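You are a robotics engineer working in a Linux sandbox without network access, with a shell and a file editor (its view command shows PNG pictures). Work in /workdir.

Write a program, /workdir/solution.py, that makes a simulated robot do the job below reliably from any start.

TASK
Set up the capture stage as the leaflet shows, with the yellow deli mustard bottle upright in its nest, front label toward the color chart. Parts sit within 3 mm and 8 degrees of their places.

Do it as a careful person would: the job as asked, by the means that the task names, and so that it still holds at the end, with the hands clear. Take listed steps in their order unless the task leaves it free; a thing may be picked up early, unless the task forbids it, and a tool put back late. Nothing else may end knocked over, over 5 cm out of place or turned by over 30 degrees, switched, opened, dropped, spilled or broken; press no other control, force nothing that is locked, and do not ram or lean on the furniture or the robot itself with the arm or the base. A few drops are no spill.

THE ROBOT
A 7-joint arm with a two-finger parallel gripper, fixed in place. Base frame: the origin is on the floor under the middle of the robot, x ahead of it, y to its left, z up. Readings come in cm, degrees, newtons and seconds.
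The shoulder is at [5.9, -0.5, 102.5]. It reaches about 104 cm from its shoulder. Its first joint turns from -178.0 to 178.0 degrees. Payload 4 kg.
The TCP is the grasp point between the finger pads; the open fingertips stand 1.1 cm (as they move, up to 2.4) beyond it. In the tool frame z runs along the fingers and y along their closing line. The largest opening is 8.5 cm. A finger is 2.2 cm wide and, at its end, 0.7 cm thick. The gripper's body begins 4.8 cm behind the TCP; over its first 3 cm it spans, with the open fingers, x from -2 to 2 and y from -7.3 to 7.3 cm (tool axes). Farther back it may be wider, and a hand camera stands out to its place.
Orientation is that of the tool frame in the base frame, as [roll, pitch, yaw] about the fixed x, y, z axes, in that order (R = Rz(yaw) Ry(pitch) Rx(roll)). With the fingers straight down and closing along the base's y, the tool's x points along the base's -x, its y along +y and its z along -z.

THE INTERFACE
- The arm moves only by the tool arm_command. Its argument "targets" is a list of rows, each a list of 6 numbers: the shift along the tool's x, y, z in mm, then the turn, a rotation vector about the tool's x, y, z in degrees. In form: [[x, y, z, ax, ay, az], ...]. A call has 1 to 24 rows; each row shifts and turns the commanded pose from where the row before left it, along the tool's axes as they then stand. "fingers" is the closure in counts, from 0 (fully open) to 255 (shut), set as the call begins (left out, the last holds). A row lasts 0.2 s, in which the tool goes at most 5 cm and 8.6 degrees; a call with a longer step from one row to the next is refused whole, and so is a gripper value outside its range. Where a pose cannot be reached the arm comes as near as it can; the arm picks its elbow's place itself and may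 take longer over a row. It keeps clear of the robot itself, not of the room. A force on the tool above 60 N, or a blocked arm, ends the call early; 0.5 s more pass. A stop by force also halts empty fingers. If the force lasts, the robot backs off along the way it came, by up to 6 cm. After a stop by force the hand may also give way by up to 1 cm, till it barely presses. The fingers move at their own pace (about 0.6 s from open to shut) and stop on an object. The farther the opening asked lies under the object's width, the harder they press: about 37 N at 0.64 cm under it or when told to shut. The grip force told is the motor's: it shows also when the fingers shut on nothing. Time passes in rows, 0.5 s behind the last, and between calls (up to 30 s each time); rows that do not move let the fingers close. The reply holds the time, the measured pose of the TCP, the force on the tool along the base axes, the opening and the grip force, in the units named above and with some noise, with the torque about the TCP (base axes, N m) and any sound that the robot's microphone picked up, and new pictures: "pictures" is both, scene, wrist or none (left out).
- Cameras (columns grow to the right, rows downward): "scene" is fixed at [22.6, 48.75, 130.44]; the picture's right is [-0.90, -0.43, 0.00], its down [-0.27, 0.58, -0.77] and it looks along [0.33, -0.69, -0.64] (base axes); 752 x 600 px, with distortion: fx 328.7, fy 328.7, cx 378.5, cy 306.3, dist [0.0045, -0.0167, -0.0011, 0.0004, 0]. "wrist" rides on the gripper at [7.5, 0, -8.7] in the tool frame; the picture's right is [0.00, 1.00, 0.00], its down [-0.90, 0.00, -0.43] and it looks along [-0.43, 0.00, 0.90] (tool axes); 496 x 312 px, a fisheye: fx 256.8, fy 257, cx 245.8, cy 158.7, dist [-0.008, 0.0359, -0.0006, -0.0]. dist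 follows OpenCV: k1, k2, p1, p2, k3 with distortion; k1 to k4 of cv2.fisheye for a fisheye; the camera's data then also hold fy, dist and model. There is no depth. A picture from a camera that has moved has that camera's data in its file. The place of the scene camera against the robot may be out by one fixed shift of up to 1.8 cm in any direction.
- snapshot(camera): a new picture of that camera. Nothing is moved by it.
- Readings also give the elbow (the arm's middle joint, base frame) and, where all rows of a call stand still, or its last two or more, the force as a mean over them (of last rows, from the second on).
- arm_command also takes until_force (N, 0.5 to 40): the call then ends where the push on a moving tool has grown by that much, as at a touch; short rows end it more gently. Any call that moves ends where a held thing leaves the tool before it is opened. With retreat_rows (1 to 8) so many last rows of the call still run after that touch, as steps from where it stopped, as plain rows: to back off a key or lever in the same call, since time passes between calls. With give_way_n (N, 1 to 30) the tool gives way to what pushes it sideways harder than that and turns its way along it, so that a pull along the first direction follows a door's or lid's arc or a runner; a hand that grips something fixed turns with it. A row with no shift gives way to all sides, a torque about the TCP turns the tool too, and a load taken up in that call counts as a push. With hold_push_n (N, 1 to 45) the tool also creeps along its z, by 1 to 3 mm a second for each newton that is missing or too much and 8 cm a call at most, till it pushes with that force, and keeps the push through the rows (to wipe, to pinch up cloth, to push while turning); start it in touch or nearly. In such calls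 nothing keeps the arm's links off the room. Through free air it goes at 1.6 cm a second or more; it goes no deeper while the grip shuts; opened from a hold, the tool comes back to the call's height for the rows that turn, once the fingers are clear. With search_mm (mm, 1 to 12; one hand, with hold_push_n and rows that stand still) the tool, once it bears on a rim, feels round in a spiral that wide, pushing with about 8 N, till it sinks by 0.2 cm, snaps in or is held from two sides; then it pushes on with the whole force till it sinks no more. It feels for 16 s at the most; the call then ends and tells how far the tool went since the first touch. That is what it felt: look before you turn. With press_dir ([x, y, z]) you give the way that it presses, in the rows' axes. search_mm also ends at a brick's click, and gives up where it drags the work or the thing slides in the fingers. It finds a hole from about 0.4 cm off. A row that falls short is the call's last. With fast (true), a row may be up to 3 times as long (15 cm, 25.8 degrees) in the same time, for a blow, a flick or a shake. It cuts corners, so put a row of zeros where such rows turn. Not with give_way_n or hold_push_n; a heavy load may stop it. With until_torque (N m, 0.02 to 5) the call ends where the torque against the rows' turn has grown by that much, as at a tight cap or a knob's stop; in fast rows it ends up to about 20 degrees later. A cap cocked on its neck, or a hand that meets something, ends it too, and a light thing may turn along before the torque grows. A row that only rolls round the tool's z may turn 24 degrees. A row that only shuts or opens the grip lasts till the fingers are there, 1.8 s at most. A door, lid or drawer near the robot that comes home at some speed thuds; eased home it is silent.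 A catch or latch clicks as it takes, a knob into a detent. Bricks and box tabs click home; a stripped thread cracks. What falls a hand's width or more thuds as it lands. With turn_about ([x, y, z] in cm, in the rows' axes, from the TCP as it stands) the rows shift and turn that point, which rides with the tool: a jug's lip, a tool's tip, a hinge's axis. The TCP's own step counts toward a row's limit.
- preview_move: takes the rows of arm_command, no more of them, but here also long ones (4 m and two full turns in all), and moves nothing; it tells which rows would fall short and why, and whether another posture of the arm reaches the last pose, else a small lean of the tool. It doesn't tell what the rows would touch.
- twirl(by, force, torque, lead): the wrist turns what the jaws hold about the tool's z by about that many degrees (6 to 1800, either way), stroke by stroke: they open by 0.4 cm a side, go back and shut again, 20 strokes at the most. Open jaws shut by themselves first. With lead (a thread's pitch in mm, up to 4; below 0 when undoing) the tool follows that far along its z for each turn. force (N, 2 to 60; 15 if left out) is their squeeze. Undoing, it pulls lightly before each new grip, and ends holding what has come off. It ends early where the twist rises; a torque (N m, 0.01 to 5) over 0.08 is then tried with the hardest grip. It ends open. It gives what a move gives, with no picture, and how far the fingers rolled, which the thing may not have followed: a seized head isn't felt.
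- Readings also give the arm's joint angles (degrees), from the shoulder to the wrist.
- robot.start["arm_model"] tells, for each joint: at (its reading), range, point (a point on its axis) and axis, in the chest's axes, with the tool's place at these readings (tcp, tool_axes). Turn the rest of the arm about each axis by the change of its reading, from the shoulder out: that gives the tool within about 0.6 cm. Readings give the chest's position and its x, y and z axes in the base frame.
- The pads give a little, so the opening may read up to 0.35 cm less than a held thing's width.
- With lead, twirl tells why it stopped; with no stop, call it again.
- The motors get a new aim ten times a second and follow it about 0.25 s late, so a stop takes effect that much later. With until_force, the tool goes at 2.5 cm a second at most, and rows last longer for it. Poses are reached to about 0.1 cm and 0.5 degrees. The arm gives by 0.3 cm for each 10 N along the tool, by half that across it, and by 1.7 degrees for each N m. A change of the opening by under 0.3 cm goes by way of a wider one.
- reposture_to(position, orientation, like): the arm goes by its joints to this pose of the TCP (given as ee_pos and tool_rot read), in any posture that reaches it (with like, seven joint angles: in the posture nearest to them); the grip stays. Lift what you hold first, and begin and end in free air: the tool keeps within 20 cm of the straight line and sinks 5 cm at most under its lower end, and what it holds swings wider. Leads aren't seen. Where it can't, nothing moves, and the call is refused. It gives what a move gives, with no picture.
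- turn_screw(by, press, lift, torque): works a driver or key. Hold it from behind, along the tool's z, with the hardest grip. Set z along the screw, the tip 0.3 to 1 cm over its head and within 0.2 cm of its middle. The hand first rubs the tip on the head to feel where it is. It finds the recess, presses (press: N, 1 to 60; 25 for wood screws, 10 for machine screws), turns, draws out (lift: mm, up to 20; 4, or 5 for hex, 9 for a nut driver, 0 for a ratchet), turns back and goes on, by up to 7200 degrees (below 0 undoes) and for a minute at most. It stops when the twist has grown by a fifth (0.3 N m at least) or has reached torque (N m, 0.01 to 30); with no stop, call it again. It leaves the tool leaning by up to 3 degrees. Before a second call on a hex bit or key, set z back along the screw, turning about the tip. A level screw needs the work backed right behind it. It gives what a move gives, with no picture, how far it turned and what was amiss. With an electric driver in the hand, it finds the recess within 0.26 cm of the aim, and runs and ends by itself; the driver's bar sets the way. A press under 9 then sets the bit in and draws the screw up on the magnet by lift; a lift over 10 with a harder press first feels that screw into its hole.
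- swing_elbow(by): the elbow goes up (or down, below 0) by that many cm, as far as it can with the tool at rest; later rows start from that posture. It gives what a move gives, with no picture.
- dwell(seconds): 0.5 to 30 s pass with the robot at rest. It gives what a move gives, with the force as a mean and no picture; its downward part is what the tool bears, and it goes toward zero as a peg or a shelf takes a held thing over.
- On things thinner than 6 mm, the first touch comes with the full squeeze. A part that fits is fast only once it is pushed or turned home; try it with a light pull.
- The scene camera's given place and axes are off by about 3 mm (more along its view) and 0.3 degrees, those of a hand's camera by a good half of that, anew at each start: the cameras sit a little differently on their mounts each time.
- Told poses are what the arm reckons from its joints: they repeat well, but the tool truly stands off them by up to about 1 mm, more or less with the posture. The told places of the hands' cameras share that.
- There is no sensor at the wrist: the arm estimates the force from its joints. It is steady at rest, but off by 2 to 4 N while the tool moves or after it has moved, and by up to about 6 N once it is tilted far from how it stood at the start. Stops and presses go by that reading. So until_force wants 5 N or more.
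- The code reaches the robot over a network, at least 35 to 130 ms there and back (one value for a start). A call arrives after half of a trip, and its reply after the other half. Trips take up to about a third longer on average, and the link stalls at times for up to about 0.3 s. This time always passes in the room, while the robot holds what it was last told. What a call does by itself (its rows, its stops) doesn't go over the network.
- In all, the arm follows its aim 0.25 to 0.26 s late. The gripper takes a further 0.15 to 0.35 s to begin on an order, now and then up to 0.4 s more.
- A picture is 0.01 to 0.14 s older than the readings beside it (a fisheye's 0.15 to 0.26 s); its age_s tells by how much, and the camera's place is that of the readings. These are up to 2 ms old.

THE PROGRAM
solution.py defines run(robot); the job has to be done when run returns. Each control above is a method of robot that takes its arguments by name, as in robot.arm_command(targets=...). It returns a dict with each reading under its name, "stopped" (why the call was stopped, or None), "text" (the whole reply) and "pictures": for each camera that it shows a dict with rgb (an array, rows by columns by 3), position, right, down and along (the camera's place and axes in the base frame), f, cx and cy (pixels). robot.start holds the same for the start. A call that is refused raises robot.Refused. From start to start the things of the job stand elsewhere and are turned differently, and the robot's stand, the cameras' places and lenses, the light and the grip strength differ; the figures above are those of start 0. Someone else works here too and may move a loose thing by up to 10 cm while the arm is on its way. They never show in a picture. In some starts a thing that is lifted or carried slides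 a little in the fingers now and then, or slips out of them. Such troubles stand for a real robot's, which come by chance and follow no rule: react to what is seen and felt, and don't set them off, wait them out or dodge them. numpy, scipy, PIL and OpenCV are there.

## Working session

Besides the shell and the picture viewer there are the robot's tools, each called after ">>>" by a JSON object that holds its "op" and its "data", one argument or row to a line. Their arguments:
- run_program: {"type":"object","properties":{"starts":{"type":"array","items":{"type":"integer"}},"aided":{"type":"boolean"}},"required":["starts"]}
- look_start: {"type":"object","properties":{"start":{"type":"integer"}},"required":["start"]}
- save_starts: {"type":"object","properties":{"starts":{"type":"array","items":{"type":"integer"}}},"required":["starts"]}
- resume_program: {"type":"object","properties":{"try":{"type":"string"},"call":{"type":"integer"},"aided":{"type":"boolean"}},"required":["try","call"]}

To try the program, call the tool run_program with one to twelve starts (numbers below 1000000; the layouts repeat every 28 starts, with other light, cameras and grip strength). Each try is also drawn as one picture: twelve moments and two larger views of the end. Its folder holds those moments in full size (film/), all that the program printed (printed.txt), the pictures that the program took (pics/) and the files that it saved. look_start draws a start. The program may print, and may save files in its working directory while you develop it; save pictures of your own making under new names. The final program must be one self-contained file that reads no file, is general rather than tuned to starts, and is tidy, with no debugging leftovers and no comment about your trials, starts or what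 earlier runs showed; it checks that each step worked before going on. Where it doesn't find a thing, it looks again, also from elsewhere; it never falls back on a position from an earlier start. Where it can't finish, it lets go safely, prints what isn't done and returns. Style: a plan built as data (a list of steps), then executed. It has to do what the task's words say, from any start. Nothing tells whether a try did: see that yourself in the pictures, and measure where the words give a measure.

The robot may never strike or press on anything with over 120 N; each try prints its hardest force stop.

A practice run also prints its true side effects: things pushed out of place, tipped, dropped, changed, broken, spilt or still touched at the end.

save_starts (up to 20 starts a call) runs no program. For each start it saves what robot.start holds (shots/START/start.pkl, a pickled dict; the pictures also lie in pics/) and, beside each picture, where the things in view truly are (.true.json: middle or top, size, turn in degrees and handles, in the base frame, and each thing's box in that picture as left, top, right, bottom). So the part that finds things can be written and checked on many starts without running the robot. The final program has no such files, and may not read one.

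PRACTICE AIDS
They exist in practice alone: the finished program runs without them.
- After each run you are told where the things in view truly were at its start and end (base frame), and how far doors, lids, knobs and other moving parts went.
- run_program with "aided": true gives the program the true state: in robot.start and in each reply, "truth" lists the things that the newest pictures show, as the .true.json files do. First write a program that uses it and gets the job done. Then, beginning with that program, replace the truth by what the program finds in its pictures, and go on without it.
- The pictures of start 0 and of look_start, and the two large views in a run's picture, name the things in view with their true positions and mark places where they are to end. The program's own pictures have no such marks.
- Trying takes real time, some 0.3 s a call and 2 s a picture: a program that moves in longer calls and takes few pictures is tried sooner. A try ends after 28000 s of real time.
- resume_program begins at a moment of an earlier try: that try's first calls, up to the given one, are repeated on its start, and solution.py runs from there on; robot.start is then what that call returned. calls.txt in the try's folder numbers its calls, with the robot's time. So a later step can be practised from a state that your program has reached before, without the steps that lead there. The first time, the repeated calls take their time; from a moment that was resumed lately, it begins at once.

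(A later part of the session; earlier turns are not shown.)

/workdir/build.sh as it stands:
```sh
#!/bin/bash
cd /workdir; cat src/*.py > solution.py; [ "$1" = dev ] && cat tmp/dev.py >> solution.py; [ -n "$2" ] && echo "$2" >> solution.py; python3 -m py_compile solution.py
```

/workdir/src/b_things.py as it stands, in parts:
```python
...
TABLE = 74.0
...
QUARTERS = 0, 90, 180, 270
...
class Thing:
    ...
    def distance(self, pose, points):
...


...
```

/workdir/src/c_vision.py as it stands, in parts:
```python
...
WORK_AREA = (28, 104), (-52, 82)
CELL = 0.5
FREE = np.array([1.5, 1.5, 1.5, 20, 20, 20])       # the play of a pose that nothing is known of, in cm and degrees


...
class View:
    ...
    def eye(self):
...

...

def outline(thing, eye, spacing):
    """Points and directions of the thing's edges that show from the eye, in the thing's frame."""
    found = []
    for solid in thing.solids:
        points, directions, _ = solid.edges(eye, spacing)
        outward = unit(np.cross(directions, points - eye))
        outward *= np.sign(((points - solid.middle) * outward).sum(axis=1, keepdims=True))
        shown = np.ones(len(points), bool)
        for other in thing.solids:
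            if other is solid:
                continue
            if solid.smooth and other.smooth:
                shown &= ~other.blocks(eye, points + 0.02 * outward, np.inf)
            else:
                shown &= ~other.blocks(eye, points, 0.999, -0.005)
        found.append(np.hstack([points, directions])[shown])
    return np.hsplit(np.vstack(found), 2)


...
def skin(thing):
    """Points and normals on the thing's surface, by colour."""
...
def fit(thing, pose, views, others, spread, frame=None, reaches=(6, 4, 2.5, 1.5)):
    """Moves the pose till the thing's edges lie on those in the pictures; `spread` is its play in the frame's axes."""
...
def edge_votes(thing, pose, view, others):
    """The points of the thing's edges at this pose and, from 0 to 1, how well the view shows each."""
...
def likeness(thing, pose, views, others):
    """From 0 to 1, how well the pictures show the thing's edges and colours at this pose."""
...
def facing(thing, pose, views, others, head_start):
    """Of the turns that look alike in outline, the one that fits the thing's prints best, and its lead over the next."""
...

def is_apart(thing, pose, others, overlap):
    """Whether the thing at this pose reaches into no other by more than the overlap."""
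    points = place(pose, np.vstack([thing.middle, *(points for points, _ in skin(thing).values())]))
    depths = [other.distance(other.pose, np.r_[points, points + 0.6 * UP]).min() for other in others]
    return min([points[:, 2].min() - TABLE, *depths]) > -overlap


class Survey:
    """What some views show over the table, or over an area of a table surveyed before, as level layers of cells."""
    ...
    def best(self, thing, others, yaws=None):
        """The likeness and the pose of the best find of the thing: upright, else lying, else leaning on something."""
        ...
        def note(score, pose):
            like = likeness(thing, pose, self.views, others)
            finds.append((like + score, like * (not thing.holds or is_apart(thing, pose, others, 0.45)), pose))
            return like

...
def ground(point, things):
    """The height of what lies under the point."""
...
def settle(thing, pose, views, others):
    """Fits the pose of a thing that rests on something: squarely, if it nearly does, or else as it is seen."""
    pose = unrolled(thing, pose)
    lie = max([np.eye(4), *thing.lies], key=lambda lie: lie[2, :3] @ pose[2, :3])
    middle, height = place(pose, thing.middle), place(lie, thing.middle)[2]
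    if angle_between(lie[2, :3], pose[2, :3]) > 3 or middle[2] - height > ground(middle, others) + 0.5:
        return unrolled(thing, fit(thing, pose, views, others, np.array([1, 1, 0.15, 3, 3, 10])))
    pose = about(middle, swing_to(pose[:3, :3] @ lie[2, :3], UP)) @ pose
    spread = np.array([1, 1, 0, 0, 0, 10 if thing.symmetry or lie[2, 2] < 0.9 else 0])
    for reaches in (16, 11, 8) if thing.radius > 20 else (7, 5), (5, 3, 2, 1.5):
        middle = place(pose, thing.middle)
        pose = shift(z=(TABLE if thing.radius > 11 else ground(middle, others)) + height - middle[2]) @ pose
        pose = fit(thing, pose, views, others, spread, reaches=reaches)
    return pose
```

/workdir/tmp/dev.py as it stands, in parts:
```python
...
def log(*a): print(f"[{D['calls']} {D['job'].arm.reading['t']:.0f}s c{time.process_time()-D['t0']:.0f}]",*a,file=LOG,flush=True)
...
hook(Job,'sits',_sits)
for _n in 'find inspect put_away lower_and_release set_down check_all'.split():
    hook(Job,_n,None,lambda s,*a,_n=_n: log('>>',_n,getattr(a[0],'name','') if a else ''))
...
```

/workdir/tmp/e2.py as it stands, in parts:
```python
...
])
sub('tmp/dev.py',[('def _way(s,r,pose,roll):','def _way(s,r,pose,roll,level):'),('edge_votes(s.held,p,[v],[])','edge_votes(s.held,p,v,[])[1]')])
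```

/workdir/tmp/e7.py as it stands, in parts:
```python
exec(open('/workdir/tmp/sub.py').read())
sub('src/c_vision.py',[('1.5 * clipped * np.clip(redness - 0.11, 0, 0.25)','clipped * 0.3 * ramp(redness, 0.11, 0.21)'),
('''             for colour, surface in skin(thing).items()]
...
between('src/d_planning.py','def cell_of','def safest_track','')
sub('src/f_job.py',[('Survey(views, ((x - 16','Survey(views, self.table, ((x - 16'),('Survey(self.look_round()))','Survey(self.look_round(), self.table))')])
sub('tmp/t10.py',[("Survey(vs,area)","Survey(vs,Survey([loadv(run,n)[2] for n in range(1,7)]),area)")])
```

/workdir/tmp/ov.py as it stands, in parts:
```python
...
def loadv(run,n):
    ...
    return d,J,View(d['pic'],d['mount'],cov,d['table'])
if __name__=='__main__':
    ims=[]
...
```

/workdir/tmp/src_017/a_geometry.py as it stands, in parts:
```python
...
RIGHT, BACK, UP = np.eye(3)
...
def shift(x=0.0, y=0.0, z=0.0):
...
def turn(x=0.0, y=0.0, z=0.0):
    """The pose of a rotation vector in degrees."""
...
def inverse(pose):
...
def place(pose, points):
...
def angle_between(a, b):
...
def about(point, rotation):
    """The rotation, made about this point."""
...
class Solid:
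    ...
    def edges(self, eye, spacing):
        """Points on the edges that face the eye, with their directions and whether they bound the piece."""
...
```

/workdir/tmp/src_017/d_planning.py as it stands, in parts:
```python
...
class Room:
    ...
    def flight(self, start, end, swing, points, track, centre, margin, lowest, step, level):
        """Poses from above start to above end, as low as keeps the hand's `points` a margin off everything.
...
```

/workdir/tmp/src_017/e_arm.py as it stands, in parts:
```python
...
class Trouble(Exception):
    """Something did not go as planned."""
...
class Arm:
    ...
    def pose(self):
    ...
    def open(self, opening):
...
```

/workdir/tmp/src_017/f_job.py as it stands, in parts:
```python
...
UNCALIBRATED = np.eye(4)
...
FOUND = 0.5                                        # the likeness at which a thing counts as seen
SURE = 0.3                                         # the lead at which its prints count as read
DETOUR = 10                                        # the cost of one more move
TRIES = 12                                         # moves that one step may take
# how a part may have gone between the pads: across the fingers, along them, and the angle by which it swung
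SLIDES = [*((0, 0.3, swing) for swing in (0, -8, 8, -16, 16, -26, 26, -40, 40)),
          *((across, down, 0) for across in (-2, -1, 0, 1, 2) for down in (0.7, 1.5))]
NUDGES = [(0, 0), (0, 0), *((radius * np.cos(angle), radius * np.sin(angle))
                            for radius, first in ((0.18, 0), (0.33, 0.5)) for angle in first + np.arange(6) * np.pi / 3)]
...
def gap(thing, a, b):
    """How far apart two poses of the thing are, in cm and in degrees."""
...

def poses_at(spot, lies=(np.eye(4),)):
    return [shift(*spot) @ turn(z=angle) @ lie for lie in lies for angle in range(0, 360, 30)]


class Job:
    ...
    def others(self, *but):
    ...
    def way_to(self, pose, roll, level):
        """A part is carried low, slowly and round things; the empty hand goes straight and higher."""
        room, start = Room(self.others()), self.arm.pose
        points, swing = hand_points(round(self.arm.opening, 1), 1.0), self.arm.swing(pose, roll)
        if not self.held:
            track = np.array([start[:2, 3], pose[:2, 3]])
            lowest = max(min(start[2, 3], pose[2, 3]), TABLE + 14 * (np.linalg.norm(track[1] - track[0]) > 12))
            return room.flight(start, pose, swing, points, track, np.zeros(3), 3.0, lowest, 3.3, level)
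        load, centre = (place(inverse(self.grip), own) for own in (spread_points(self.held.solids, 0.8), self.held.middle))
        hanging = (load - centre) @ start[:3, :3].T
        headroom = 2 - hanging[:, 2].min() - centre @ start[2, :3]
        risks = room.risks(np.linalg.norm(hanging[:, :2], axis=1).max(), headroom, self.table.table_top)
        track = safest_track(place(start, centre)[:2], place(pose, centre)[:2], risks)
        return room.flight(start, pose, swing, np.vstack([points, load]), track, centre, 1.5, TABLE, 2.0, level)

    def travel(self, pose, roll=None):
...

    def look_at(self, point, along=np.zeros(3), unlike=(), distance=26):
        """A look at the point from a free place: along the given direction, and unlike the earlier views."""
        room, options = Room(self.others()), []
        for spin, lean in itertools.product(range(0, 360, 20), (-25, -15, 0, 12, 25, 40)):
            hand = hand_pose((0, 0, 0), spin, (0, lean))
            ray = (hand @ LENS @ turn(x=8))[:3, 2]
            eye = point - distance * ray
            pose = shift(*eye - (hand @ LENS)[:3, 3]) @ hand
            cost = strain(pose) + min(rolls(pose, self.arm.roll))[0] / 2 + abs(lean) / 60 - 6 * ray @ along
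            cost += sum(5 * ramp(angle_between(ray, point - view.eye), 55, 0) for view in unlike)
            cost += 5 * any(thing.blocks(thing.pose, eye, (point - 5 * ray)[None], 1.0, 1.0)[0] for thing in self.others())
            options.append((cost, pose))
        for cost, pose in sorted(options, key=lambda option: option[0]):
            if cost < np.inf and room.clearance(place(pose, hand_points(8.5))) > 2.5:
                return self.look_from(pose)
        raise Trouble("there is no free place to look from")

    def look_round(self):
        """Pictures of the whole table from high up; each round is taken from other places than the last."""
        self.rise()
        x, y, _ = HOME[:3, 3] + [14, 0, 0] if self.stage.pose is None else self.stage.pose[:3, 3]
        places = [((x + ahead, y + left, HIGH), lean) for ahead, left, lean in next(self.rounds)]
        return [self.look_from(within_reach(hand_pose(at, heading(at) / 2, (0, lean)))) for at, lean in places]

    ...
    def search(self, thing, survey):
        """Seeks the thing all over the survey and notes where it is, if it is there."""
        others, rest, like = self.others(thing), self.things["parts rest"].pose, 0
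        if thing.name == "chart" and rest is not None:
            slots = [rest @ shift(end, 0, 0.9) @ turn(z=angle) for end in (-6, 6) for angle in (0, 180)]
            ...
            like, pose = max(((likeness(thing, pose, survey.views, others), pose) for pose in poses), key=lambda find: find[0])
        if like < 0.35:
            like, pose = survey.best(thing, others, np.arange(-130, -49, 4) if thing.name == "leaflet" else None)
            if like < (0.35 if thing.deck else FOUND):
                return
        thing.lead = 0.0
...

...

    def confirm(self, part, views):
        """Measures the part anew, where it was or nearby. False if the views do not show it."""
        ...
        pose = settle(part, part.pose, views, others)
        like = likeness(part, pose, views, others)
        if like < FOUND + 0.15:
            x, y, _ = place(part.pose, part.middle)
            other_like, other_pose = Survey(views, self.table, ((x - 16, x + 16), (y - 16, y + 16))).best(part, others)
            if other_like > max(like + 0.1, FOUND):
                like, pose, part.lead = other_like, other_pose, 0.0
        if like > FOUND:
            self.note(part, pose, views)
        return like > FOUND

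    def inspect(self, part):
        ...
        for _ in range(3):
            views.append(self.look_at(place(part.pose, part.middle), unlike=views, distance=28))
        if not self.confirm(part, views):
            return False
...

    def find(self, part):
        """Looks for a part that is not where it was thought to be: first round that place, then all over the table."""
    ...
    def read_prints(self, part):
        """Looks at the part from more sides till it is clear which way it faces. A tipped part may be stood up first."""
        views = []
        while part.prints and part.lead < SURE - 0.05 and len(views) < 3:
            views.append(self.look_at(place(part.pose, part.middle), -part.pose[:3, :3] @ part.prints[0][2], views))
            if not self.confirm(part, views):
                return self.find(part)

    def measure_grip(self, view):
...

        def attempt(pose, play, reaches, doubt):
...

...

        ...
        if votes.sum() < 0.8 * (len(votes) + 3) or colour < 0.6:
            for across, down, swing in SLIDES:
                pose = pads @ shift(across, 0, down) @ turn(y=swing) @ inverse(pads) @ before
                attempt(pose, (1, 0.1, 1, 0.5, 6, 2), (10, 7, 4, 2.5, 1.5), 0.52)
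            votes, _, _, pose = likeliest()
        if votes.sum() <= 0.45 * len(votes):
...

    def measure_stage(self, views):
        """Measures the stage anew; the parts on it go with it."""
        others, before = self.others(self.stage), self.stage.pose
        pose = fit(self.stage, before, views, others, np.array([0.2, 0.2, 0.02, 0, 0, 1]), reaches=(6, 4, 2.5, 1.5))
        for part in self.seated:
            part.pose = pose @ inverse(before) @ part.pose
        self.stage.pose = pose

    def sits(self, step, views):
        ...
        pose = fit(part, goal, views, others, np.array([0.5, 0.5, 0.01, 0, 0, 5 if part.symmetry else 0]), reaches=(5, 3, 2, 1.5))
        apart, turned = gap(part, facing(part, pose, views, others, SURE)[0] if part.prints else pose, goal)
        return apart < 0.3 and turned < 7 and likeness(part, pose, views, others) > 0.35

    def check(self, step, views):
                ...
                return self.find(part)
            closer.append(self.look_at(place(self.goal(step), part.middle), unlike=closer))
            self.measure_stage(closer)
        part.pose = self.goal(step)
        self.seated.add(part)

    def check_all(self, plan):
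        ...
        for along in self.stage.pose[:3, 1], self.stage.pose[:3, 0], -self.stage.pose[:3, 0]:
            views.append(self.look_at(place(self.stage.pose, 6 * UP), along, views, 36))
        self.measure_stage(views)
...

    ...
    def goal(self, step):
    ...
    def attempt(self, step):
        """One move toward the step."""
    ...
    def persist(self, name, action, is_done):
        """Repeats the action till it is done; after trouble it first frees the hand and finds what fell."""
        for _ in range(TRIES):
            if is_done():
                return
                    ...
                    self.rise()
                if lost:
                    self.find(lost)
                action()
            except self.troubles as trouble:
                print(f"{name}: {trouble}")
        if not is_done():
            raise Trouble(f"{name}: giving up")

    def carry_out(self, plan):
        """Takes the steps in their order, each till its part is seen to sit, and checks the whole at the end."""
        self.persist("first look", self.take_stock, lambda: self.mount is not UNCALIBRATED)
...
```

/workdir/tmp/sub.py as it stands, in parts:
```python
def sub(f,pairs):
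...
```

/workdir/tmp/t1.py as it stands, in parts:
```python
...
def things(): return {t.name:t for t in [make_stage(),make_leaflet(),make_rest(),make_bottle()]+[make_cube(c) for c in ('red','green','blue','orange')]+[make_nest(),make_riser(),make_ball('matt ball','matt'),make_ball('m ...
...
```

```bash
cd /workdir && grep -n -B1 'confirm mirror\|SITS mirror' runs/017_start16/log.txt | cut -c1-170; for r in runs/017_start{7,8,13,25} runs/016_start{2,5,7}; do grep -h 'confirm mirror' $r/log.txt | sed 's/.*like/like/' | cut -c1-10 | tr '\n' ' '; echo; done
```

```text
83-[107 206s c38] look 27 [ 45.99 -16.16  87.72] J [-28  29  -9 104   6  49 121] op 5.44
84:[107 206s c38] confirm mirror ball False [ 46.06 -16.13  74.  ] like 0.41 lead 0.00 err [ 0.06 -0.03  0.02] yaw 0.0 tilt 0.0/0
--
89-[115 222s c39] look 30 [ 43.29 -20.86  96.08] J [-13  25  38  98 -31  71 -57] op 8.51
90:[115 222s c39] confirm mirror ball True [ 46.02 -16.13  74.  ] like 0.63 lead 0.00 err [ 0.02 -0.03  0.02] yaw 0.0 tilt 0.0/0
--
92-[120 233s c40] look 31 [ 45.97 -16.12  87.73] J [-33  29 -16 104  10  49 118] op 5.44
93:[120 233s c41] confirm mirror ball False [ 46.02 -16.13  74.  ] like 0.45 lead 0.00 err [ 0.02 -0.03  0.02] yaw 0.0 tilt 0.0/0
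--
98-[128 249s c41] look 34 [ 43.3  -20.84  96.06] J [-18  24  31  98 -29  69 -60] op 8.51
99:[128 249s c42] confirm mirror ball True [ 46.06 -16.14  74.  ] like 0.65 lead 0.00 err [ 0.06 -0.04  0.02] yaw 0.0 tilt 0.0/0
--
101-[133 260s c42] look 35 [ 45.99 -16.07  87.76] J [-38  30 -23 103  15  50 113] op 5.44
102:[133 260s c43] confirm mirror ball False [ 46.06 -16.14  74.  ] like 0.41 lead 0.00 err [ 0.06 -0.04  0.02] yaw 0.0 tilt 0.0/0
--
107-[141 276s c43] look 38 [ 43.3  -20.91  96.13] J [-23  23  25  97 -26  68 -63] op 8.51
108:[141 276s c44] confirm mirror ball True [ 46.05 -16.13  74.  ] like 0.64 lead 0.00 err [ 0.05 -0.03  0.02] yaw 0.0 tilt 0.0/0
--
110-[145 285s c45] look 39 [ 46.03 -16.13  87.74] J [-28  28  -9 104   6  48  46] op 5.44
111:[145 285s c45] confirm mirror ball True [ 46.07 -16.14  74.  ] like 0.59 lead 0.00 err [ 0.07 -0.04  0.02] yaw 0.0 tilt 0.0/0
--
123-[163 313s c45] look 42 [64.75  9.77 89.06] J [  3  47 -14  65  11  69  41] op 4.64
124:[163 313s c45] SITS mirror ball True [0.06 0.  ] like 0.62 err [-0.04 -0.07  0.  ] yaw 0.0 tilt 0.0/0
--
386-[496 877s c90] SITS matt ball True [0.03 0.  ] like 0.63 err [ 0.02 -0.05 -0.01] yaw 0.0 tilt 0.0/0
387:[496 877s c90] SITS mirror ball True [0.07 0.  ] like 0.74 err [-0.07 -0.04 -0.01] yaw 0.0 tilt 0.0/0
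like 0.61  like 0.74  like 0.50  
like 0.53  like 0.72  like 0.57  like 0.65  like 0.66  like 0.64  like 0.52  
like 0.55  like 0.69  like 0.67  like 0.72  like 0.63  
like 0.71  like 0.68  like 0.72  like 0.71  like 0.63  
like 0.61  
like 0.69  
like 0.56  
```

```bash
cd /workdir && python3 tmp/ov.py 017_start16 27:mirror 31:mirror 39:mirror 30:mirror 42:mirror 86:mirror 22:matt 23:matt
```

```text
numpy/_core/fromnumeric.py:3860: RuntimeWarning: Mean of empty slice.
  return _methods._mean(a, axis=axis, dtype=dtype,
numpy/_core/_methods.py:144: RuntimeWarning: invalid value encountered in divide
  ret = ret.dtype.type(ret / rcount)
numpy/_core/_methods.py:144: RuntimeWarning: invalid value encountered in scalar divide
  ret = ret.dtype.type(ret / rcount)
```

View /workdir/tmp/a.png

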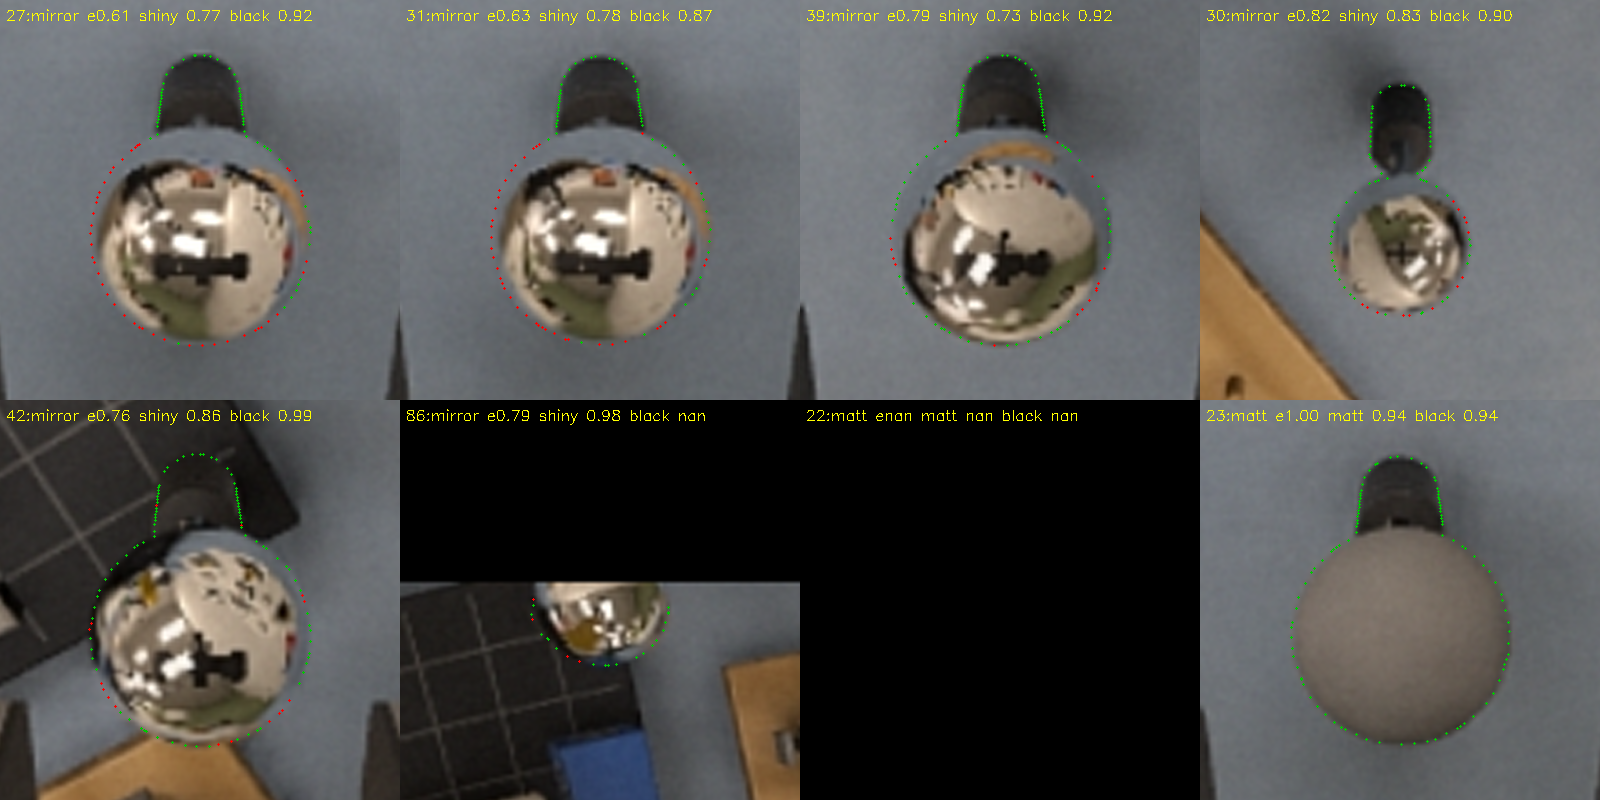

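```bash
cd /workdir && cat > tmp/t14.py <<'E'
# stage check in hover views: true pose against shifted ones
exec(open('tmp/ov.py').read().split("if __name__")[0])
import re,warnings; warnings.simplefilter('ignore')
np.set_printoptions(suppress=True,precision=2,linewidth=200)
rng=np.random.default_rng(0); good={}; bad={}
for run in ('017_start7','017_start8','017_start13','017_start16','017_start25','016_start5'):
    L=open(f'runs/{run}/log.txt').read().split('\n'); seen=set()
    for i,l in enumerate(L):
        if '  stage [' in l and 'grip' in L[i-1]:
            n=re.search(r'look (\d+)',L[i-2]).group(1); d,J,v=loadv(run,n)
            if d['held'] in seen: continue
            seen.add(d['held']); st=J.stage; oth=J.others(st)
            def test(p):
                q=fit(st,p,[v],oth,np.array([0.2,0.2,0.02,0,0,1]),reaches=(6,4,2.5,1.5)); vt=edge_votes(st,q,v,oth)[1]; return q,vt.mean(),len(vt)
            q,m,k=test(st.pose); good.setdefault(d['held'],[]).append(f'{m:.2f}/{k}')
            for r in (0.6,1.2,2.45,5):
                a=rng.uniform(0,6.28); q2,m2,_=test(shift(r*np.cos(a),r*np.sin(a))@st.pose@turn(z=rng.normal(0,2)))
                if np.linalg.norm(q2[:3,3]-q[:3,3])>0.15: bad.setdefault(d['held'],[]).append(round(float(m2),2))
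for k in good: print(k,good[k],'BAD',sorted(bad[k])[::-1][:6])
E
python3 tmp/t14.py
```

```text
riser ['0.73/699', '0.78/685', '0.85/656', '0.78/694', '0.77/721', '0.73/732'] BAD [0.55, 0.54, 0.51, 0.48, 0.46, 0.45]
nest ['0.80/472', '0.81/599', '0.85/586', '0.79/560', '0.79/389', '0.76/612'] BAD [0.58, 0.56, 0.55, 0.55, 0.51, 0.5]
matt ball ['0.82/313', '0.73/477', '0.76/333', '0.88/567', '0.82/272', '0.95/59'] BAD [0.78, 0.62, 0.59, 0.59, 0.54, 0.5]
mirror ball ['0.75/231', '0.79/389', '0.75/272', '0.92/563', '0.80/393', '0.81/177'] BAD [0.72, 0.64, 0.53, 0.51, 0.5, 0.5]
orange cube ['0.94/180', '0.85/152', '0.82/185', '0.69/154', '0.80/634', '0.67/173'] BAD [0.79, 0.7, 0.68, 0.66, 0.64, 0.5]
blue cube ['0.73/607', '0.63/164', '0.75/182', '0.81/433', '0.77/430', '0.65/212'] BAD [0.58, 0.57, 0.53, 0.43, 0.41, 0.36]
green cube ['0.71/367', '0.85/377', '0.80/383', '0.90/357', '0.86/507', '0.76/331'] BAD [0.7, 0.52, 0.48, 0.48, 0.47, 0.45]
red cube ['0.82/384', '0.89/361', '0.94/363', '0.90/362', '0.90/382', '0.83/358'] BAD [0.55, 0.54, 0.52, 0.51, 0.41, 0.4]
bottle ['0.91/167', '0.99/228', '0.95/198', '1.00/207', '0.93/337', '0.93/220'] BAD [0.61, 0.61, 0.6, 0.56, 0.52, 0.49]
chart ['0.69/337', '0.65/350', '0.70/370'] BAD [0.52, 0.42, 0.42, 0.42, 0.38, 0.33]
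```

```bash
cd /workdir && python3 - <<'E'
exec(open('tmp/sub.py').read())
sub('src/c_vision.py',[
('''def is_apart(thing, pose, others, overlap):
    """Whether the thing at this pose reaches into no other by more than the overlap."""
    points = place(pose, np.vstack([thing.middle, *(points for points, _ in skin(thing).values())]))
    depths = [other.distance(other.pose, np.r_[points, points + 0.6 * UP]).min() for other in others]
    return min([points[:, 2].min() - TABLE, *depths]) > -overlap
''','''def spacing(thing, pose, others):
    """How near the thing at this pose comes to another; below zero where it reaches into one or lies under one."""
    points = place(pose, np.vstack([thing.middle, *(points for points, _ in skin(thing).values())]))
    return min((other.distance(other.pose, np.r_[points, points + 0.6 * UP]).min() for other in others), default=np.inf)


def nearest_lie(thing, pose):
    """The way of lying squarely that is nearest to the pose, and the angle between the two."""
    lie = max([np.eye(4), *thing.lies], key=lambda lie: lie[2, :3] @ pose[2, :3])
    return lie, angle_between(lie[2, :3], pose[2, :3])


def is_possible(thing, pose, others):
    """Whether a part can be at this pose: not within anything, and leaning only if it has something to lean on."""
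    apart, sunk = spacing(thing, pose, others), TABLE - place(pose, thing.corners)[:, 2].min()
    return apart > -0.45 and sunk < 0.55 and (apart < PROP or nearest_lie(thing, pose)[1] < 3)
'''),
('''like * (not thing.holds or is_apart(thing, pose, others, 0.45))''','''like * (not thing.holds or is_possible(thing, pose, others))'''),
('''    lie = max([np.eye(4), *thing.lies], key=lambda lie: lie[2, :3] @ pose[2, :3])
    middle, height = place(pose, thing.middle), place(lie, thing.middle)[2]
    if angle_between(lie[2, :3], pose[2, :3]) > 3 or middle[2] - height > ground(middle, others) + 0.5:
''','''    lie, lean = nearest_lie(thing, pose)
    middle, height = place(pose, thing.middle), place(lie, thing.middle)[2]
    if (lean > 3 or middle[2] - height > ground(middle, others) + 0.5) and spacing(thing, pose, others) < PROP:
'''),
('''def outline(thing, eye, spacing):''','''def outline(thing, eye, pitch):'''),
('''solid.edges(eye, spacing)''','''solid.edges(eye, pitch)'''),
('''CELL = 0.5
''','''CELL = 0.5
PROP = 0.8                                         # a part this near to another thing may rest on it
'''),
])
sub('src/f_job.py',[
('''# how a part may have gone between the pads: across the fingers, along them, and the angle by which it swung
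SLIDES = [*((0, 0.3, swing) for swing in (0, -8, 8, -16, 16, -26, 26, -40, 40)),
          *((across, down, 0) for across in (-2, -1, 0, 1, 2) for down in (0.7, 1.5))]
''','''# how a part may have gone between the pads: swung, slid or twisted
SLIDES = [*(shift(z=0.3) @ turn(y=swing) for swing in (0, -8, 8, -16, 16, -26, 26, -40, 40)),
          *(shift(across, 0, down) for across in (-2, -1, 0, 1, 2) for down in (0.7, 1.5)),
          *(shift(z=0.3) @ turn(z=twist) for twist in (-10, 10))]
'''),
('''            for across, down, swing in SLIDES:
                pose = pads @ shift(across, 0, down) @ turn(y=swing) @ inverse(pads) @ before
                attempt(pose, (1, 0.1, 1, 0.5, 6, 2), (10, 7, 4, 2.5, 1.5), 0.52)
''','''            for slide in SLIDES:
                attempt(pads @ slide @ inverse(pads) @ before, (1, 0.1, 1, 0.5, 6, 2), (10, 7, 4, 2.5, 1.5), 0.52)
'''),
('''SURE = 0.3                                         # the lead at which its prints count as read
''','''SURE = 0.3                                         # the lead at which its prints count as read
TALLEST = 11                                       # a part is carried over this height while a thing's place is unknown
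'''),
('''        return room.flight(start, pose, swing, np.vstack([points, load]), track, centre, 1.5, TABLE, 2.0, level)
''','''        lowest = TABLE + (TALLEST + headroom) * any(thing.pose is None for thing in self.things.values())
        return room.flight(start, pose, swing, np.vstack([points, load]), track, centre, 1.5, lowest, 2.0, level)
'''),
('''    def look_at(self, point, along=np.zeros(3), unlike=(), distance=26):
        """A look at the point from a free place: along the given direction, and unlike the earlier views."""
''','''    def look_at(self, point, directions, unlike, distance):
        """A look at the point from a free place: along one of the directions, and unlike the earlier views."""
'''),
(''' + abs(lean) / 60 - 6 * ray @ along
''',''' + abs(lean) / 60
            cost -= 6 * max((ray @ direction for direction in directions), default=0)
'''),
('''    def look_round(self):''','''    def look_at_part(self, part, pose, unlike):
        """A look at the part, if it is at this pose, and at its prints."""
        directions = [-pose[:3, :3] @ normal for _, _, normal in part.prints]
        return self.look_at(place(pose, part.middle), directions, unlike, 27)

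    def look_round(self):'''),
('''        if like < 0.35:
            like, pose = survey.best''','''        if like < 0.3:
            like, pose = survey.best'''),
('''    def confirm(self, part, views):''','''    def look_again(self):
        """Surveys the table anew. What is not seen is taken to be where it was."""
        survey, stage = Survey(self.look_round(), self.table), self.stage
        like, pose = survey.best(stage, self.others(stage, *self.seated))
        if like > 0.35:
            self.move_stage(max((pose @ turn(z=angle) for angle in QUARTERS), key=lambda pose: pose[:3, 0] @ stage.pose[:3, 0]))
        for thing in self.things.values():
            if thing is not stage and thing not in self.seated:
                if thing.pose is None or likeness(thing, thing.pose, survey.views, self.others(thing)) < FOUND:
                    self.search(thing, survey)

    def confirm(self, part, views):'''),
('''        like = likeness(part, pose, views, others)
        if like < FOUND + 0.15:
''','''        like = likeness(part, pose, views, others)
        found = like > FOUND - 0.12 * (gap(part, pose, part.pose)[0] < 0.3)
        if like < FOUND + 0.15:
'''),
('''                like, pose, part.lead = other_like, other_pose, 0.0
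        if like > FOUND:
            self.note(part, pose, views)
        return like > FOUND
''','''                found, pose, part.lead = True, other_pose, 0.0
        if found:
            self.note(part, pose, views)
        return found
'''),
('''            views.append(self.look_at(place(part.pose, part.middle), unlike=views, distance=28))
''','''            views.append(self.look_at_part(part, part.pose, views))
'''),
('''        """Looks at the part from more sides till it is clear which way it faces. A tipped part may be stood up first."""
        views = []
        while part.prints and part.lead < SURE - 0.05 and len(views) < 3:
            views.append(self.look_at(place(part.pose, part.middle), -part.pose[:3, :3] @ part.prints[0][2], views))
''','''        """Looks at the part from more sides till it is clear which way it faces, or else leaves that till it is placed."""
        views = []
        while not is_read(part.prints, part.lead) and len(views) < 3:
            views.append(self.look_at_part(part, part.pose, views))
'''),
('''def poses_at(spot''','''def is_read(prints, lead):
    return not prints or lead > SURE - 0.05


def poses_at(spot'''),
('''    def measure_stage(self, views):
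        """Measures the stage anew; the parts on it go with it."""
        others, before = self.others(self.stage), self.stage.pose
        pose = fit(self.stage, before, views, others, np.array([0.2, 0.2, 0.02, 0, 0, 1]), reaches=(6, 4, 2.5, 1.5))
        for part in self.seated:
            part.pose = pose @ inverse(before) @ part.pose
        self.stage.pose = pose
''','''    def move_stage(self, pose):
        """Notes the stage's pose; the parts on it go with it."""
        for part in self.seated:
            part.pose = pose @ inverse(self.stage.pose) @ part.pose
        self.stage.pose = pose

    def measure_stage(self, views):
        stage, others = self.stage, self.others(self.stage)
        pose = fit(stage, stage.pose, views, others, np.array([0.2, 0.2, 0.02, 0, 0, 1]), reaches=(6, 4, 2.5, 1.5))
        votes = np.concatenate([edge_votes(stage, pose, view, others)[1] for view in views])
        if votes.sum() < 0.52 * len(votes):
            raise Trouble("the stage is not where it was")
        self.move_stage(pose)
'''),
('''        apart, turned = gap(part, facing(part, pose, views, others, SURE)[0] if part.prints else pose, goal)
        return apart < 0.3 and turned < 7 and likeness(part, pose, views, others) > 0.35
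''','''        faced, lead = facing(part, pose, views, others, min(part.lead, SURE)) if part.prints else (pose, 0)
        apart, turned = gap(part, faced, goal)
        return apart < 0.3 and turned < 7 and is_read(part.prints, lead) and likeness(part, pose, views, others) > FOUND
'''),
('''            closer.append(self.look_at(place(self.goal(step), part.middle), unlike=closer))
''','''            closer.append(self.look_at_part(part, self.goal(step), closer))
'''),
('''        part.pose = self.goal(step)
        self.seated.add(part)
''','''        part.pose, part.lead = self.goal(step), SURE
        self.seated.add(part)
'''),
('''self.look_at(place(self.stage.pose, 6 * UP), along, views, 36)''','''self.look_at(place(self.stage.pose, 6 * UP), [along], views, 36)'''),
('''        """Repeats the action till it is done; after trouble it first frees the hand and finds what fell."""
        for _ in range(TRIES):
''','''        """Repeats the action till it is done. After trouble it first frees the hand, finds what fell and looks about."""
        troubles = 0
        for _ in range(TRIES):
'''),
('''                if lost:
                    self.find(lost)
                action()
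            except self.troubles as trouble:
                print(f"{name}: {trouble}")
''','''                if lost:
                    self.find(lost)
                if troubles > 1 and self.mount is not UNCALIBRATED:
                    troubles = 0
                    self.look_again()
                action()
            except self.troubles as trouble:
                print(f"{name}: {trouble}")
                troubles += 1
'''),
])
sub('tmp/dev.py',[("'find inspect put_away","'find look_again inspect put_away")])
E
grep -n "is_apart\|spacing" src/*.py tmp/dev.py | cut -c1-140
```

```text
src/a_geometry.py:113:    def edges(self, eye, spacing):
src/a_geometry.py:121:        along = np.arange(spacing / 2, ends_at[-1] if len(length) else 0, spacing)
src/a_geometry.py:126:    def surface(self, spacing):
src/a_geometry.py:130:        count = max(4, int(area[-1] / spacing ** 2))
src/c_vision.py:276:def spacing(thing, pose, others):
src/c_vision.py:290:    apart, sunk = spacing(thing, pose, others), TABLE - place(pose, thing.corners)[:, 2].min()
src/c_vision.py:410:    if (lean > 3 or middle[2] - height > ground(middle, others) + 0.5) and spacing(thing, pose, others) < PROP:
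src/d_planning.py:72:def spread_points(solids, spacing):
src/d_planning.py:75:                                     solid.surface(spacing * max(1, solid.radius / 3.5))[0])])
src/d_planning.py:79:def hand_points(opening, spacing=0.55):
src/d_planning.py:80:    return spread_points(make_hand(min(opening, 8.5)).solids, spacing)
```

```bash
cd /workdir && sed -i 's/^def spacing(thing/def gap_to_others(thing/; s/apart, sunk = spacing(/apart, sunk = gap_to_others(/; s/and spacing(thing, pose, others) < PROP/and gap_to_others(thing, pose, others) < PROP/; s/def outline(thing, eye, pitch)/def outline(thing, eye, spacing)/; s/solid.edges(eye, pitch)/solid.edges(eye, spacing)/' src/c_vision.py && ./build.sh dev
python3 tmp/t10.py 017_start2:red:1,2,3,4,5,6:7
```

```text
017_start2:red:1,2,3,4,5,6:7 like 0.75 lead 0.57 (array([43.2 , 20.25, 75.5 ]), 86, 0) ([43.2, 20.3, 75.5], -95.0, 0) 2.8s
```

>>> {"op": "run_program", "data": {
  "starts": [2,25,10,12,15,19,20,23],
  "aided": true
}}

```text
start 2: the program ran to its end; ended at 1065 s after 546 calls; force stops 0; side effects: none; picture: runs/018_start2/film.png
truly, at the start (base frame, cm): capture stage middle [60.2, 10.9, 75.6], turned -91.0 degrees; riser block middle [50.6, -30.6, 76.0], turned 50.0 degrees; bottle nest middle [49.9, -8.9, 75.5], turned -89.0 degrees; deli mustard bottle middle [68.9, 32.4, 83.7], turned 60.0 degrees; red marker cube middle [43.2, 20.3, 75.5], turned -95.0 degrees; green marker cube middle [51.6, 35.7, 75.5], turned -161.0 degrees; blue marker cube middle [46.4, 7.1, 75.5], turned -155.0 degrees; orange marker cube middle [48.8, 29.5, 75.5], turned -161.0 degrees; matt reference ball middle [45.3, 1.3, 78.9], turned 164.0 degrees; mirror reference ball middle [72.7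, -8.4, 78.9], turned 7.0 degrees; color chart middle [61.0, -6.6, 77.4], turned -82.0 degrees; plywood parts rest middle [61.9, -12.5, 75.0], turned -82.0 degrees
truly, at the end (base frame, cm): capture stage middle [60.2, 10.9, 75.6], turned -91.0 degrees; riser block middle [59.7, 10.9, 77.4], turned 90.0 degrees; bottle nest middle [59.7, 10.9, 79.9], turned -90.0 degrees; deli mustard bottle middle [59.9, 10.8, 89.3], turned -91.0 degrees; red marker cube middle [52.5, 18.9, 76.9], turned -91.0 degrees; green marker cube middle [52.3, 3.3, 76.9], turned 179.0 degrees; blue marker cube middle [62.0, 3.1, 76.9], turned 179.0 degrees; orange marker cube middle [62.3, 18.7, 76.9], turned 179.0 degrees; matt reference ball middle [68.2, 18.6, 80.3], turned 178.0 degrees; mirror reference ball middle [68.0, 3.0, 80.3], turned 21.0 degrees; color chart middle [48.7, 11.5, 75.1], turned -91.0 degrees
chart: it slipped out of the grip
chart: there is no way to grip it and bring it to its place
chart: there is no way to grip it and bring it to its place
chart: there is no way to grip it and bring it to its place
chart: there is no way to grip it and bring it to its place
chart: there is no way to grip it and bring it to its place
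chart: there is no way to grip it and bring it to its place
chart: there is no way to grip it and bring it to its place
chart: there is no way to grip it and bring it to its place
chart: there is no way to grip it and bring it to its place
chart: there is no way to grip it and bring it to its place
chart: there is no way to grip it and bring it to its place
chart: giving up
Not done: chart.

start 25: the program ran to its end; ended at 620 s after 360 calls; force stops 0; side effects: none; picture: runs/018_start25/film.png
truly, at the start (base frame, cm): capture stage middle [61.9, 7.9, 75.6], turned -95.0 degrees; riser block middle [45.6, -29.8, 76.0], turned 121.0 degrees; bottle nest middle [45.2, -11.7, 75.5], turned -90.0 degrees; deli mustard bottle middle [58.1, 33.7, 83.7], turned -78.0 degrees; red marker cube middle [47.0, 1.8, 75.5], turned 50.0 degrees; green marker cube middle [72.8, 25.0, 75.5], turned 69.0 degrees; blue marker cube middle [49.4, 41.2, 75.5], turned 131.0 degrees; orange marker cube middle [56.1, 53.0, 75.5], turned 155.0 degrees; matt reference ball middle [81.7, -21.2, 78.9], turned -49.0 degrees; mirror reference ball middle [54.7, -9.1, 75.5], turned 87.0 degrees; color chart middle [63.0, -11.0, 77.4], turned -90.0 degrees; plywood parts rest middle [63.0, -17.0, 75.0], turned -90.0 degrees
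truly, at the end (base frame, cm): capture stage middle [61.9, 7.9, 75.6], turned -95.0 degrees; riser block middle [61.4, 8.0, 77.4], turned 175.0 degrees; bottle nest middle [61.4, 8.0, 79.9], turned -95.0 degrees; deli mustard bottle middle [61.4, 8.1, 89.3], turned -95.0 degrees; red marker cube middle [54.9, 16.4, 76.9], turned -5.0 degrees; green marker cube middle [53.4, 0.9, 76.9], turned 85.0 degrees; blue marker cube middle [63.2, 0.0, 76.9], turned 85.0 degrees; orange marker cube middle [64.6, 15.5, 76.9], turned 84.0 degrees; matt reference ball middle [70.6, 14.9, 80.3], turned -10.0 degrees; mirror reference ball middle [69.1, -0.6, 80.3], turned 153.0 degrees; color chart middle [54.1, 8.7, 77.9], turned -96.0 degrees; plywood parts rest middle [63.0, -17.0, 75.0], turned -90.0 degrees; capture stage leaflet middle [91.5, 7.1, 87.3], turned -90.0 degrees
riser: it does not sit in the fingers as it should
nest: the fingers did not close on it as they should
The stage is set up.

start 10: the program ran to its end; ended at 609 s after 352 calls; force stops 0; side effects: none; picture: runs/018_start10/film.png
truly, at the start (base frame, cm): capture stage middle [62.6, 23.7, 75.6], turned -96.0 degrees; riser block middle [44.6, -3.0, 76.0], turned -15.0 degrees; bottle nest middle [52.6, -1.4, 75.5], turned -88.0 degrees; deli mustard bottle middle [62.6, 51.4, 83.7], turned 130.0 degrees; red marker cube middle [47.2, 42.2, 75.5], turned -147.0 degrees; green marker cube middle [46.4, 48.7, 75.5], turned 154.0 degrees; blue marker cube middle [43.9, 59.2, 75.5], turned 86.0 degrees; orange marker cube middle [47.5, 25.1, 75.5], turned -138.0 degrees; matt reference ball middle [75.3, -6.5, 78.9], turned -169.0 degrees; mirror reference ball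 middle [55.2, 8.1, 78.9], turned 21.0 degrees; color chart middle [67.9, 0.8, 77.4], turned -100.0 degrees; plywood parts rest middle [66.9, -5.1, 75.0], turned -100.0 degrees
truly, at the end (base frame, cm): capture stage middle [62.6, 23.7, 75.6], turned -96.0 degrees; riser block middle [62.1, 23.8, 77.4], turned -5.0 degrees; bottle nest middle [62.2, 23.9, 79.9], turned -96.0 degrees; deli mustard bottle middle [62.1, 24.0, 89.3], turned -98.0 degrees; red marker cube middle [55.7, 32.3, 76.9], turned 175.0 degrees; green marker cube middle [54.2, 16.7, 76.9], turned 174.0 degrees; blue marker cube middle [63.8, 15.8, 76.9], turned 174.0 degrees; orange marker cube middle [65.4, 31.3, 76.9], turned 174.0 degrees; matt reference ball middle [71.3, 30.8, 80.3], turned -146.0 degrees; mirror reference ball middle [69.9, 15.2, 80.3], turned 40.0 degrees; color chart middle [54.9, 24.4, 77.9], turned -96.0 degrees; capture stage leaflet middle [87.2, 23.7, 87.3], turned -87.0 degrees; plywood parts rest middle [66.9, -5.1, 75.0], turned -100.0 degrees
orange cube: it slipped out of the grip
The stage is set up.

start 12: the program ran to its end; ended at 486 s after 269 calls; force stops 0; side effects: none; picture: runs/018_start12/film.png
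truly, at the start (base frame, cm): capture stage middle [51.7, 23.1, 75.6], turned -86.0 degrees; riser block middle [73.1, -6.3, 76.0], turned 17.0 degrees; bottle nest middle [47.4, 1.8, 75.5], turned -62.0 degrees; deli mustard bottle middle [55.1, 39.4, 83.7], turned -167.0 degrees; red marker cube middle [43.9, 56.1, 75.5], turned -12.0 degrees; green marker cube middle [44.3, 43.7, 75.5], turned 96.0 degrees; blue marker cube middle [46.4, 63.3, 75.5], turned 42.0 degrees; orange marker cube middle [42.2, 49.9, 75.5], turned 81.0 degrees; matt reference ball middle [57.1, -3.3, 79.8], turned 59.0 degrees; mirror reference ball middle [41.1, -13.3, 78.9], turned 23.0 degrees; color chart middle [59.2, 4.2, 77.4], turned -91.0 degrees; small marker board middle [57.0, 47.9, 74.2], turned -93.0 degrees; plywood parts rest middle [59.1, -1.8, 75.0], turned -91.0 degrees
truly, at the end (base frame, cm): capture stage middle [51.7, 23.1, 75.6], turned -86.0 degrees; bottle nest middle [51.2, 23.1, 79.9], turned -86.0 degrees; deli mustard bottle middle [51.2, 23.1, 89.3], turned -86.0 degrees; red marker cube middle [43.3, 30.3, 76.9], turned -176.0 degrees; green marker cube middle [44.5, 14.8, 76.9], turned 94.0 degrees; blue marker cube middle [54.3, 15.5, 76.9], turned 5.0 degrees; orange marker cube middle [53.0, 31.0, 76.9], turned 4.0 degrees; matt reference ball middle [59.0, 31.5, 80.3], turned 94.0 degrees; mirror reference ball middle [60.2, 16.0, 80.3], turned 57.0 degrees; color chart middle [43.9, 22.5, 77.9], turned -86.0 degrees; plywood parts rest middle [59.1, -1.8, 75.0], turned -91.0 degrees; capture stage leaflet middle [86.0, 26.6, 87.3], turned -92.0 degrees
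The stage is set up.

start 15: the program ran to its end; ended at 454 s after 265 calls; force stops 0; side effects: none; picture: runs/018_start15/film.png
truly, at the start (base frame, cm): capture stage middle [60.1, 27.3, 75.6], turned -93.0 degrees; riser block middle [44.5, 21.9, 76.0], turned 105.0 degrees; bottle nest middle [49.6, 2.8, 75.5], turned 34.0 degrees; deli mustard bottle middle [64.5, 46.7, 83.7], turned 127.0 degrees; red marker cube middle [45.0, 54.8, 75.5], turned -116.0 degrees; green marker cube middle [46.6, 66.3, 75.5], turned 109.0 degrees; blue marker cube middle [46.1, 40.4, 75.5], turned 20.0 degrees; orange marker cube middle [51.1, 48.9, 75.5], turned 98.0 degrees; matt reference ball middle [66.4, -16.6, 78.9], turned 31.0 degrees; mirror reference ball middle [75.6, 18.5, 78.9], turned 54.0 degrees; color chart middle [63.0, 9.0, 77.4], turned -90.0 degrees; plywood parts rest middle [63.0, 3.0, 75.0], turned -90.0 degrees
truly, at the end (base frame, cm): capture stage middle [60.1, 27.3, 75.6], turned -93.0 degrees; riser block middle [59.5, 27.4, 77.4], turned 87.0 degrees; bottle nest middle [59.6, 27.4, 79.9], turned 87.0 degrees; deli mustard bottle middle [59.6, 27.5, 89.3], turned -94.0 degrees; red marker cube middle [52.7, 35.5, 76.9], turned 177.0 degrees; green marker cube middle [51.9, 19.9, 76.9], turned 87.0 degrees; blue marker cube middle [61.7, 19.5, 76.9], turned -2.0 degrees; orange marker cube middle [62.4, 34.9, 76.9], turned 87.0 degrees; matt reference ball middle [68.4, 34.7, 80.3], turned 73.0 degrees; mirror reference ball middle [67.6, 19.1, 80.3], turned 52.0 degrees; color chart middle [52.2, 27.7, 77.9], turned -93.0 degrees; plywood parts rest middle [63.0, 3.0, 75.0], turned -90.0 degrees; capture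 stage leaflet middle [91.1, 25.6, 87.3], turned -92.0 degrees
The stage is set up.

start 19: the program ran to its end; ended at 470 s after 277 calls; force stops 0; side effects: none; picture: runs/018_start19/film.png
truly, at the start (base frame, cm): capture stage middle [55.9, 12.8, 75.6], turned -92.0 degrees; riser block middle [72.6, -10.1, 76.0], turned 122.0 degrees; bottle nest middle [47.5, -7.7, 75.5], turned 151.0 degrees; deli mustard bottle middle [60.0, 34.3, 83.7], turned 177.0 degrees; red marker cube middle [44.6, 35.0, 75.5], turned 113.0 degrees; green marker cube middle [64.7, 56.9, 75.5], turned -40.0 degrees; blue marker cube middle [44.0, 47.0, 75.5], turned -146.0 degrees; orange marker cube middle [42.8, 29.2, 75.5], turned 29.0 degrees; matt reference ball middle [49.6, -25.0, 78.9], turned 74.0 degrees; mirror reference ball middle [64.3, -16.4, 79.8], turned 54.0 degrees; color chart middle [61.7, -5.0, 77.4], turned -88.0 degrees; plywood parts rest middle [61.9, -11.0, 75.0], turned -88.0 degrees
truly, at the end (base frame, cm): capture stage middle [55.9, 12.8, 75.6], turned -92.0 degrees; riser block middle [55.4, 12.9, 77.4], turned 178.0 degrees; bottle nest middle [55.3, 12.9, 79.9], turned -91.0 degrees; deli mustard bottle middle [55.3, 13.0, 89.3], turned -92.0 degrees; red marker cube middle [48.4, 20.8, 76.9], turned 88.0 degrees; green marker cube middle [47.8, 5.2, 76.9], turned -1.0 degrees; blue marker cube middle [57.7, 4.9, 76.9], turned 179.0 degrees; orange marker cube middle [58.1, 20.5, 76.9], turned -2.0 degrees; matt reference ball middle [64.2, 20.3, 80.3], turned 117.0 degrees; mirror reference ball middle [63.7, 4.8, 80.3], turned 67.0 degrees; color chart middle [48.1, 13.1, 77.9], turned -92.0 degrees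; plywood parts rest middle [61.9, -11.0, 75.0], turned -88.0 degrees; capture stage leaflet middle [87.7, 11.6, 87.3], turned -90.0 degrees
The stage is set up.

start 20: the program ran to its end; ended at 443 s after 265 calls; force stops 0; side effects: none; picture: runs/018_start20/film.png
truly, at the start (base frame, cm): capture stage middle [64.9, 6.1, 75.6], turned -88.0 degrees; riser block middle [54.1, -35.0, 76.0], turned 24.0 degrees; bottle nest middle [54.5, -12.5, 75.5], turned -87.0 degrees; deli mustard bottle middle [71.3, 26.0, 83.7], turned 110.0 degrees; red marker cube middle [48.3, 33.6, 75.5], turned -15.0 degrees; green marker cube middle [52.3, 23.7, 75.5], turned -102.0 degrees; blue marker cube middle [48.0, 43.7, 75.5], turned -103.0 degrees; orange marker cube middle [50.6, 15.7, 75.5], turned 160.0 degrees; matt reference ball middle [49.1, 0.0, 78.9], turned -144.0 degrees; mirror reference ball middle [62.5, -17.1, 78.9], turned 21.0 degrees; color chart middle [71.3, -14.8, 77.4], turned -91.0 degrees; plywood parts rest middle [71.2, -20.8, 75.0], turned -91.0 degrees
truly, at the end (base frame, cm): capture stage middle [64.9, 6.1, 75.6], turned -88.0 degrees; riser block middle [64.4, 6.1, 77.4], turned 93.0 degrees; bottle nest middle [64.4, 6.1, 79.9], turned -87.0 degrees; deli mustard bottle middle [64.4, 6.2, 89.3], turned -88.0 degrees; red marker cube middle [56.7, 13.6, 76.9], turned 2.0 degrees; green marker cube middle [57.5, -2.1, 76.9], turned -88.0 degrees; blue marker cube middle [67.2, -1.6, 76.9], turned 1.0 degrees; orange marker cube middle [66.5, 13.9, 76.9], turned -177.0 degrees; matt reference ball middle [72.6, 14.2, 80.3], turned -127.0 degrees; mirror reference ball middle [73.1, -1.3, 80.3], turned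 39.0 degrees; color chart middle [57.1, 5.7, 77.9], turned -88.0 degrees; plywood parts rest middle [71.2, -20.8, 75.0], turned -91.0 degrees; capture stage leaflet middle [93.8, 5.6, 87.3], turned -87.0 degrees
The stage is set up.

start 23: the program ran to its end; ended at 486 s after 277 calls; force stops 0; side effects: none; picture: runs/018_start23/film.png
truly, at the start (base frame, cm): capture stage middle [63.7, 9.2, 75.6], turned -93.0 degrees; riser block middle [54.0, -31.1, 76.0], turned -84.0 degrees; bottle nest middle [54.2, -9.5, 75.5], turned -110.0 degrees; deli mustard bottle middle [69.2, 28.3, 83.7], turned 61.0 degrees; red marker cube middle [58.3, 40.8, 75.5], turned 163.0 degrees; green marker cube middle [63.9, 47.8, 75.5], turned -72.0 degrees; blue marker cube middle [48.8, 11.8, 75.5], turned 166.0 degrees; orange marker cube middle [49.9, 24.6, 75.5], turned -61.0 degrees; matt reference ball middle [55.5, -23.8, 78.9], turned 113.0 degrees; mirror reference ball middle [79.7, -9.6, 78.9], turned 23.0 degrees; color chart middle [66.6, -13.1, 77.4], turned -90.0 degrees; plywood parts rest middle [66.6, -19.1, 75.0], turned -90.0 degrees
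truly, at the end (base frame, cm): capture stage middle [63.7, 9.2, 75.6], turned -93.0 degrees; riser block middle [63.2, 9.2, 77.4], turned -3.0 degrees; bottle nest middle [63.2, 9.2, 79.9], turned -93.0 degrees; deli mustard bottle middle [63.3, 9.1, 89.3], turned -93.0 degrees; red marker cube middle [56.3, 17.4, 76.9], turned 88.0 degrees; green marker cube middle [55.5, 1.7, 76.9], turned -2.0 degrees; blue marker cube middle [65.3, 1.3, 76.9], turned -3.0 degrees; matt reference ball middle [72.0, 16.6, 80.3], turned 155.0 degrees; mirror reference ball middle [71.3, 1.0, 80.3], turned 35.0 degrees; color chart middle [55.9, 9.5, 77.9], turned -93.0 degrees; plywood parts rest middle [66.6, -19.1, 75.0], turned -90.0 degrees
The stage is set up.
```

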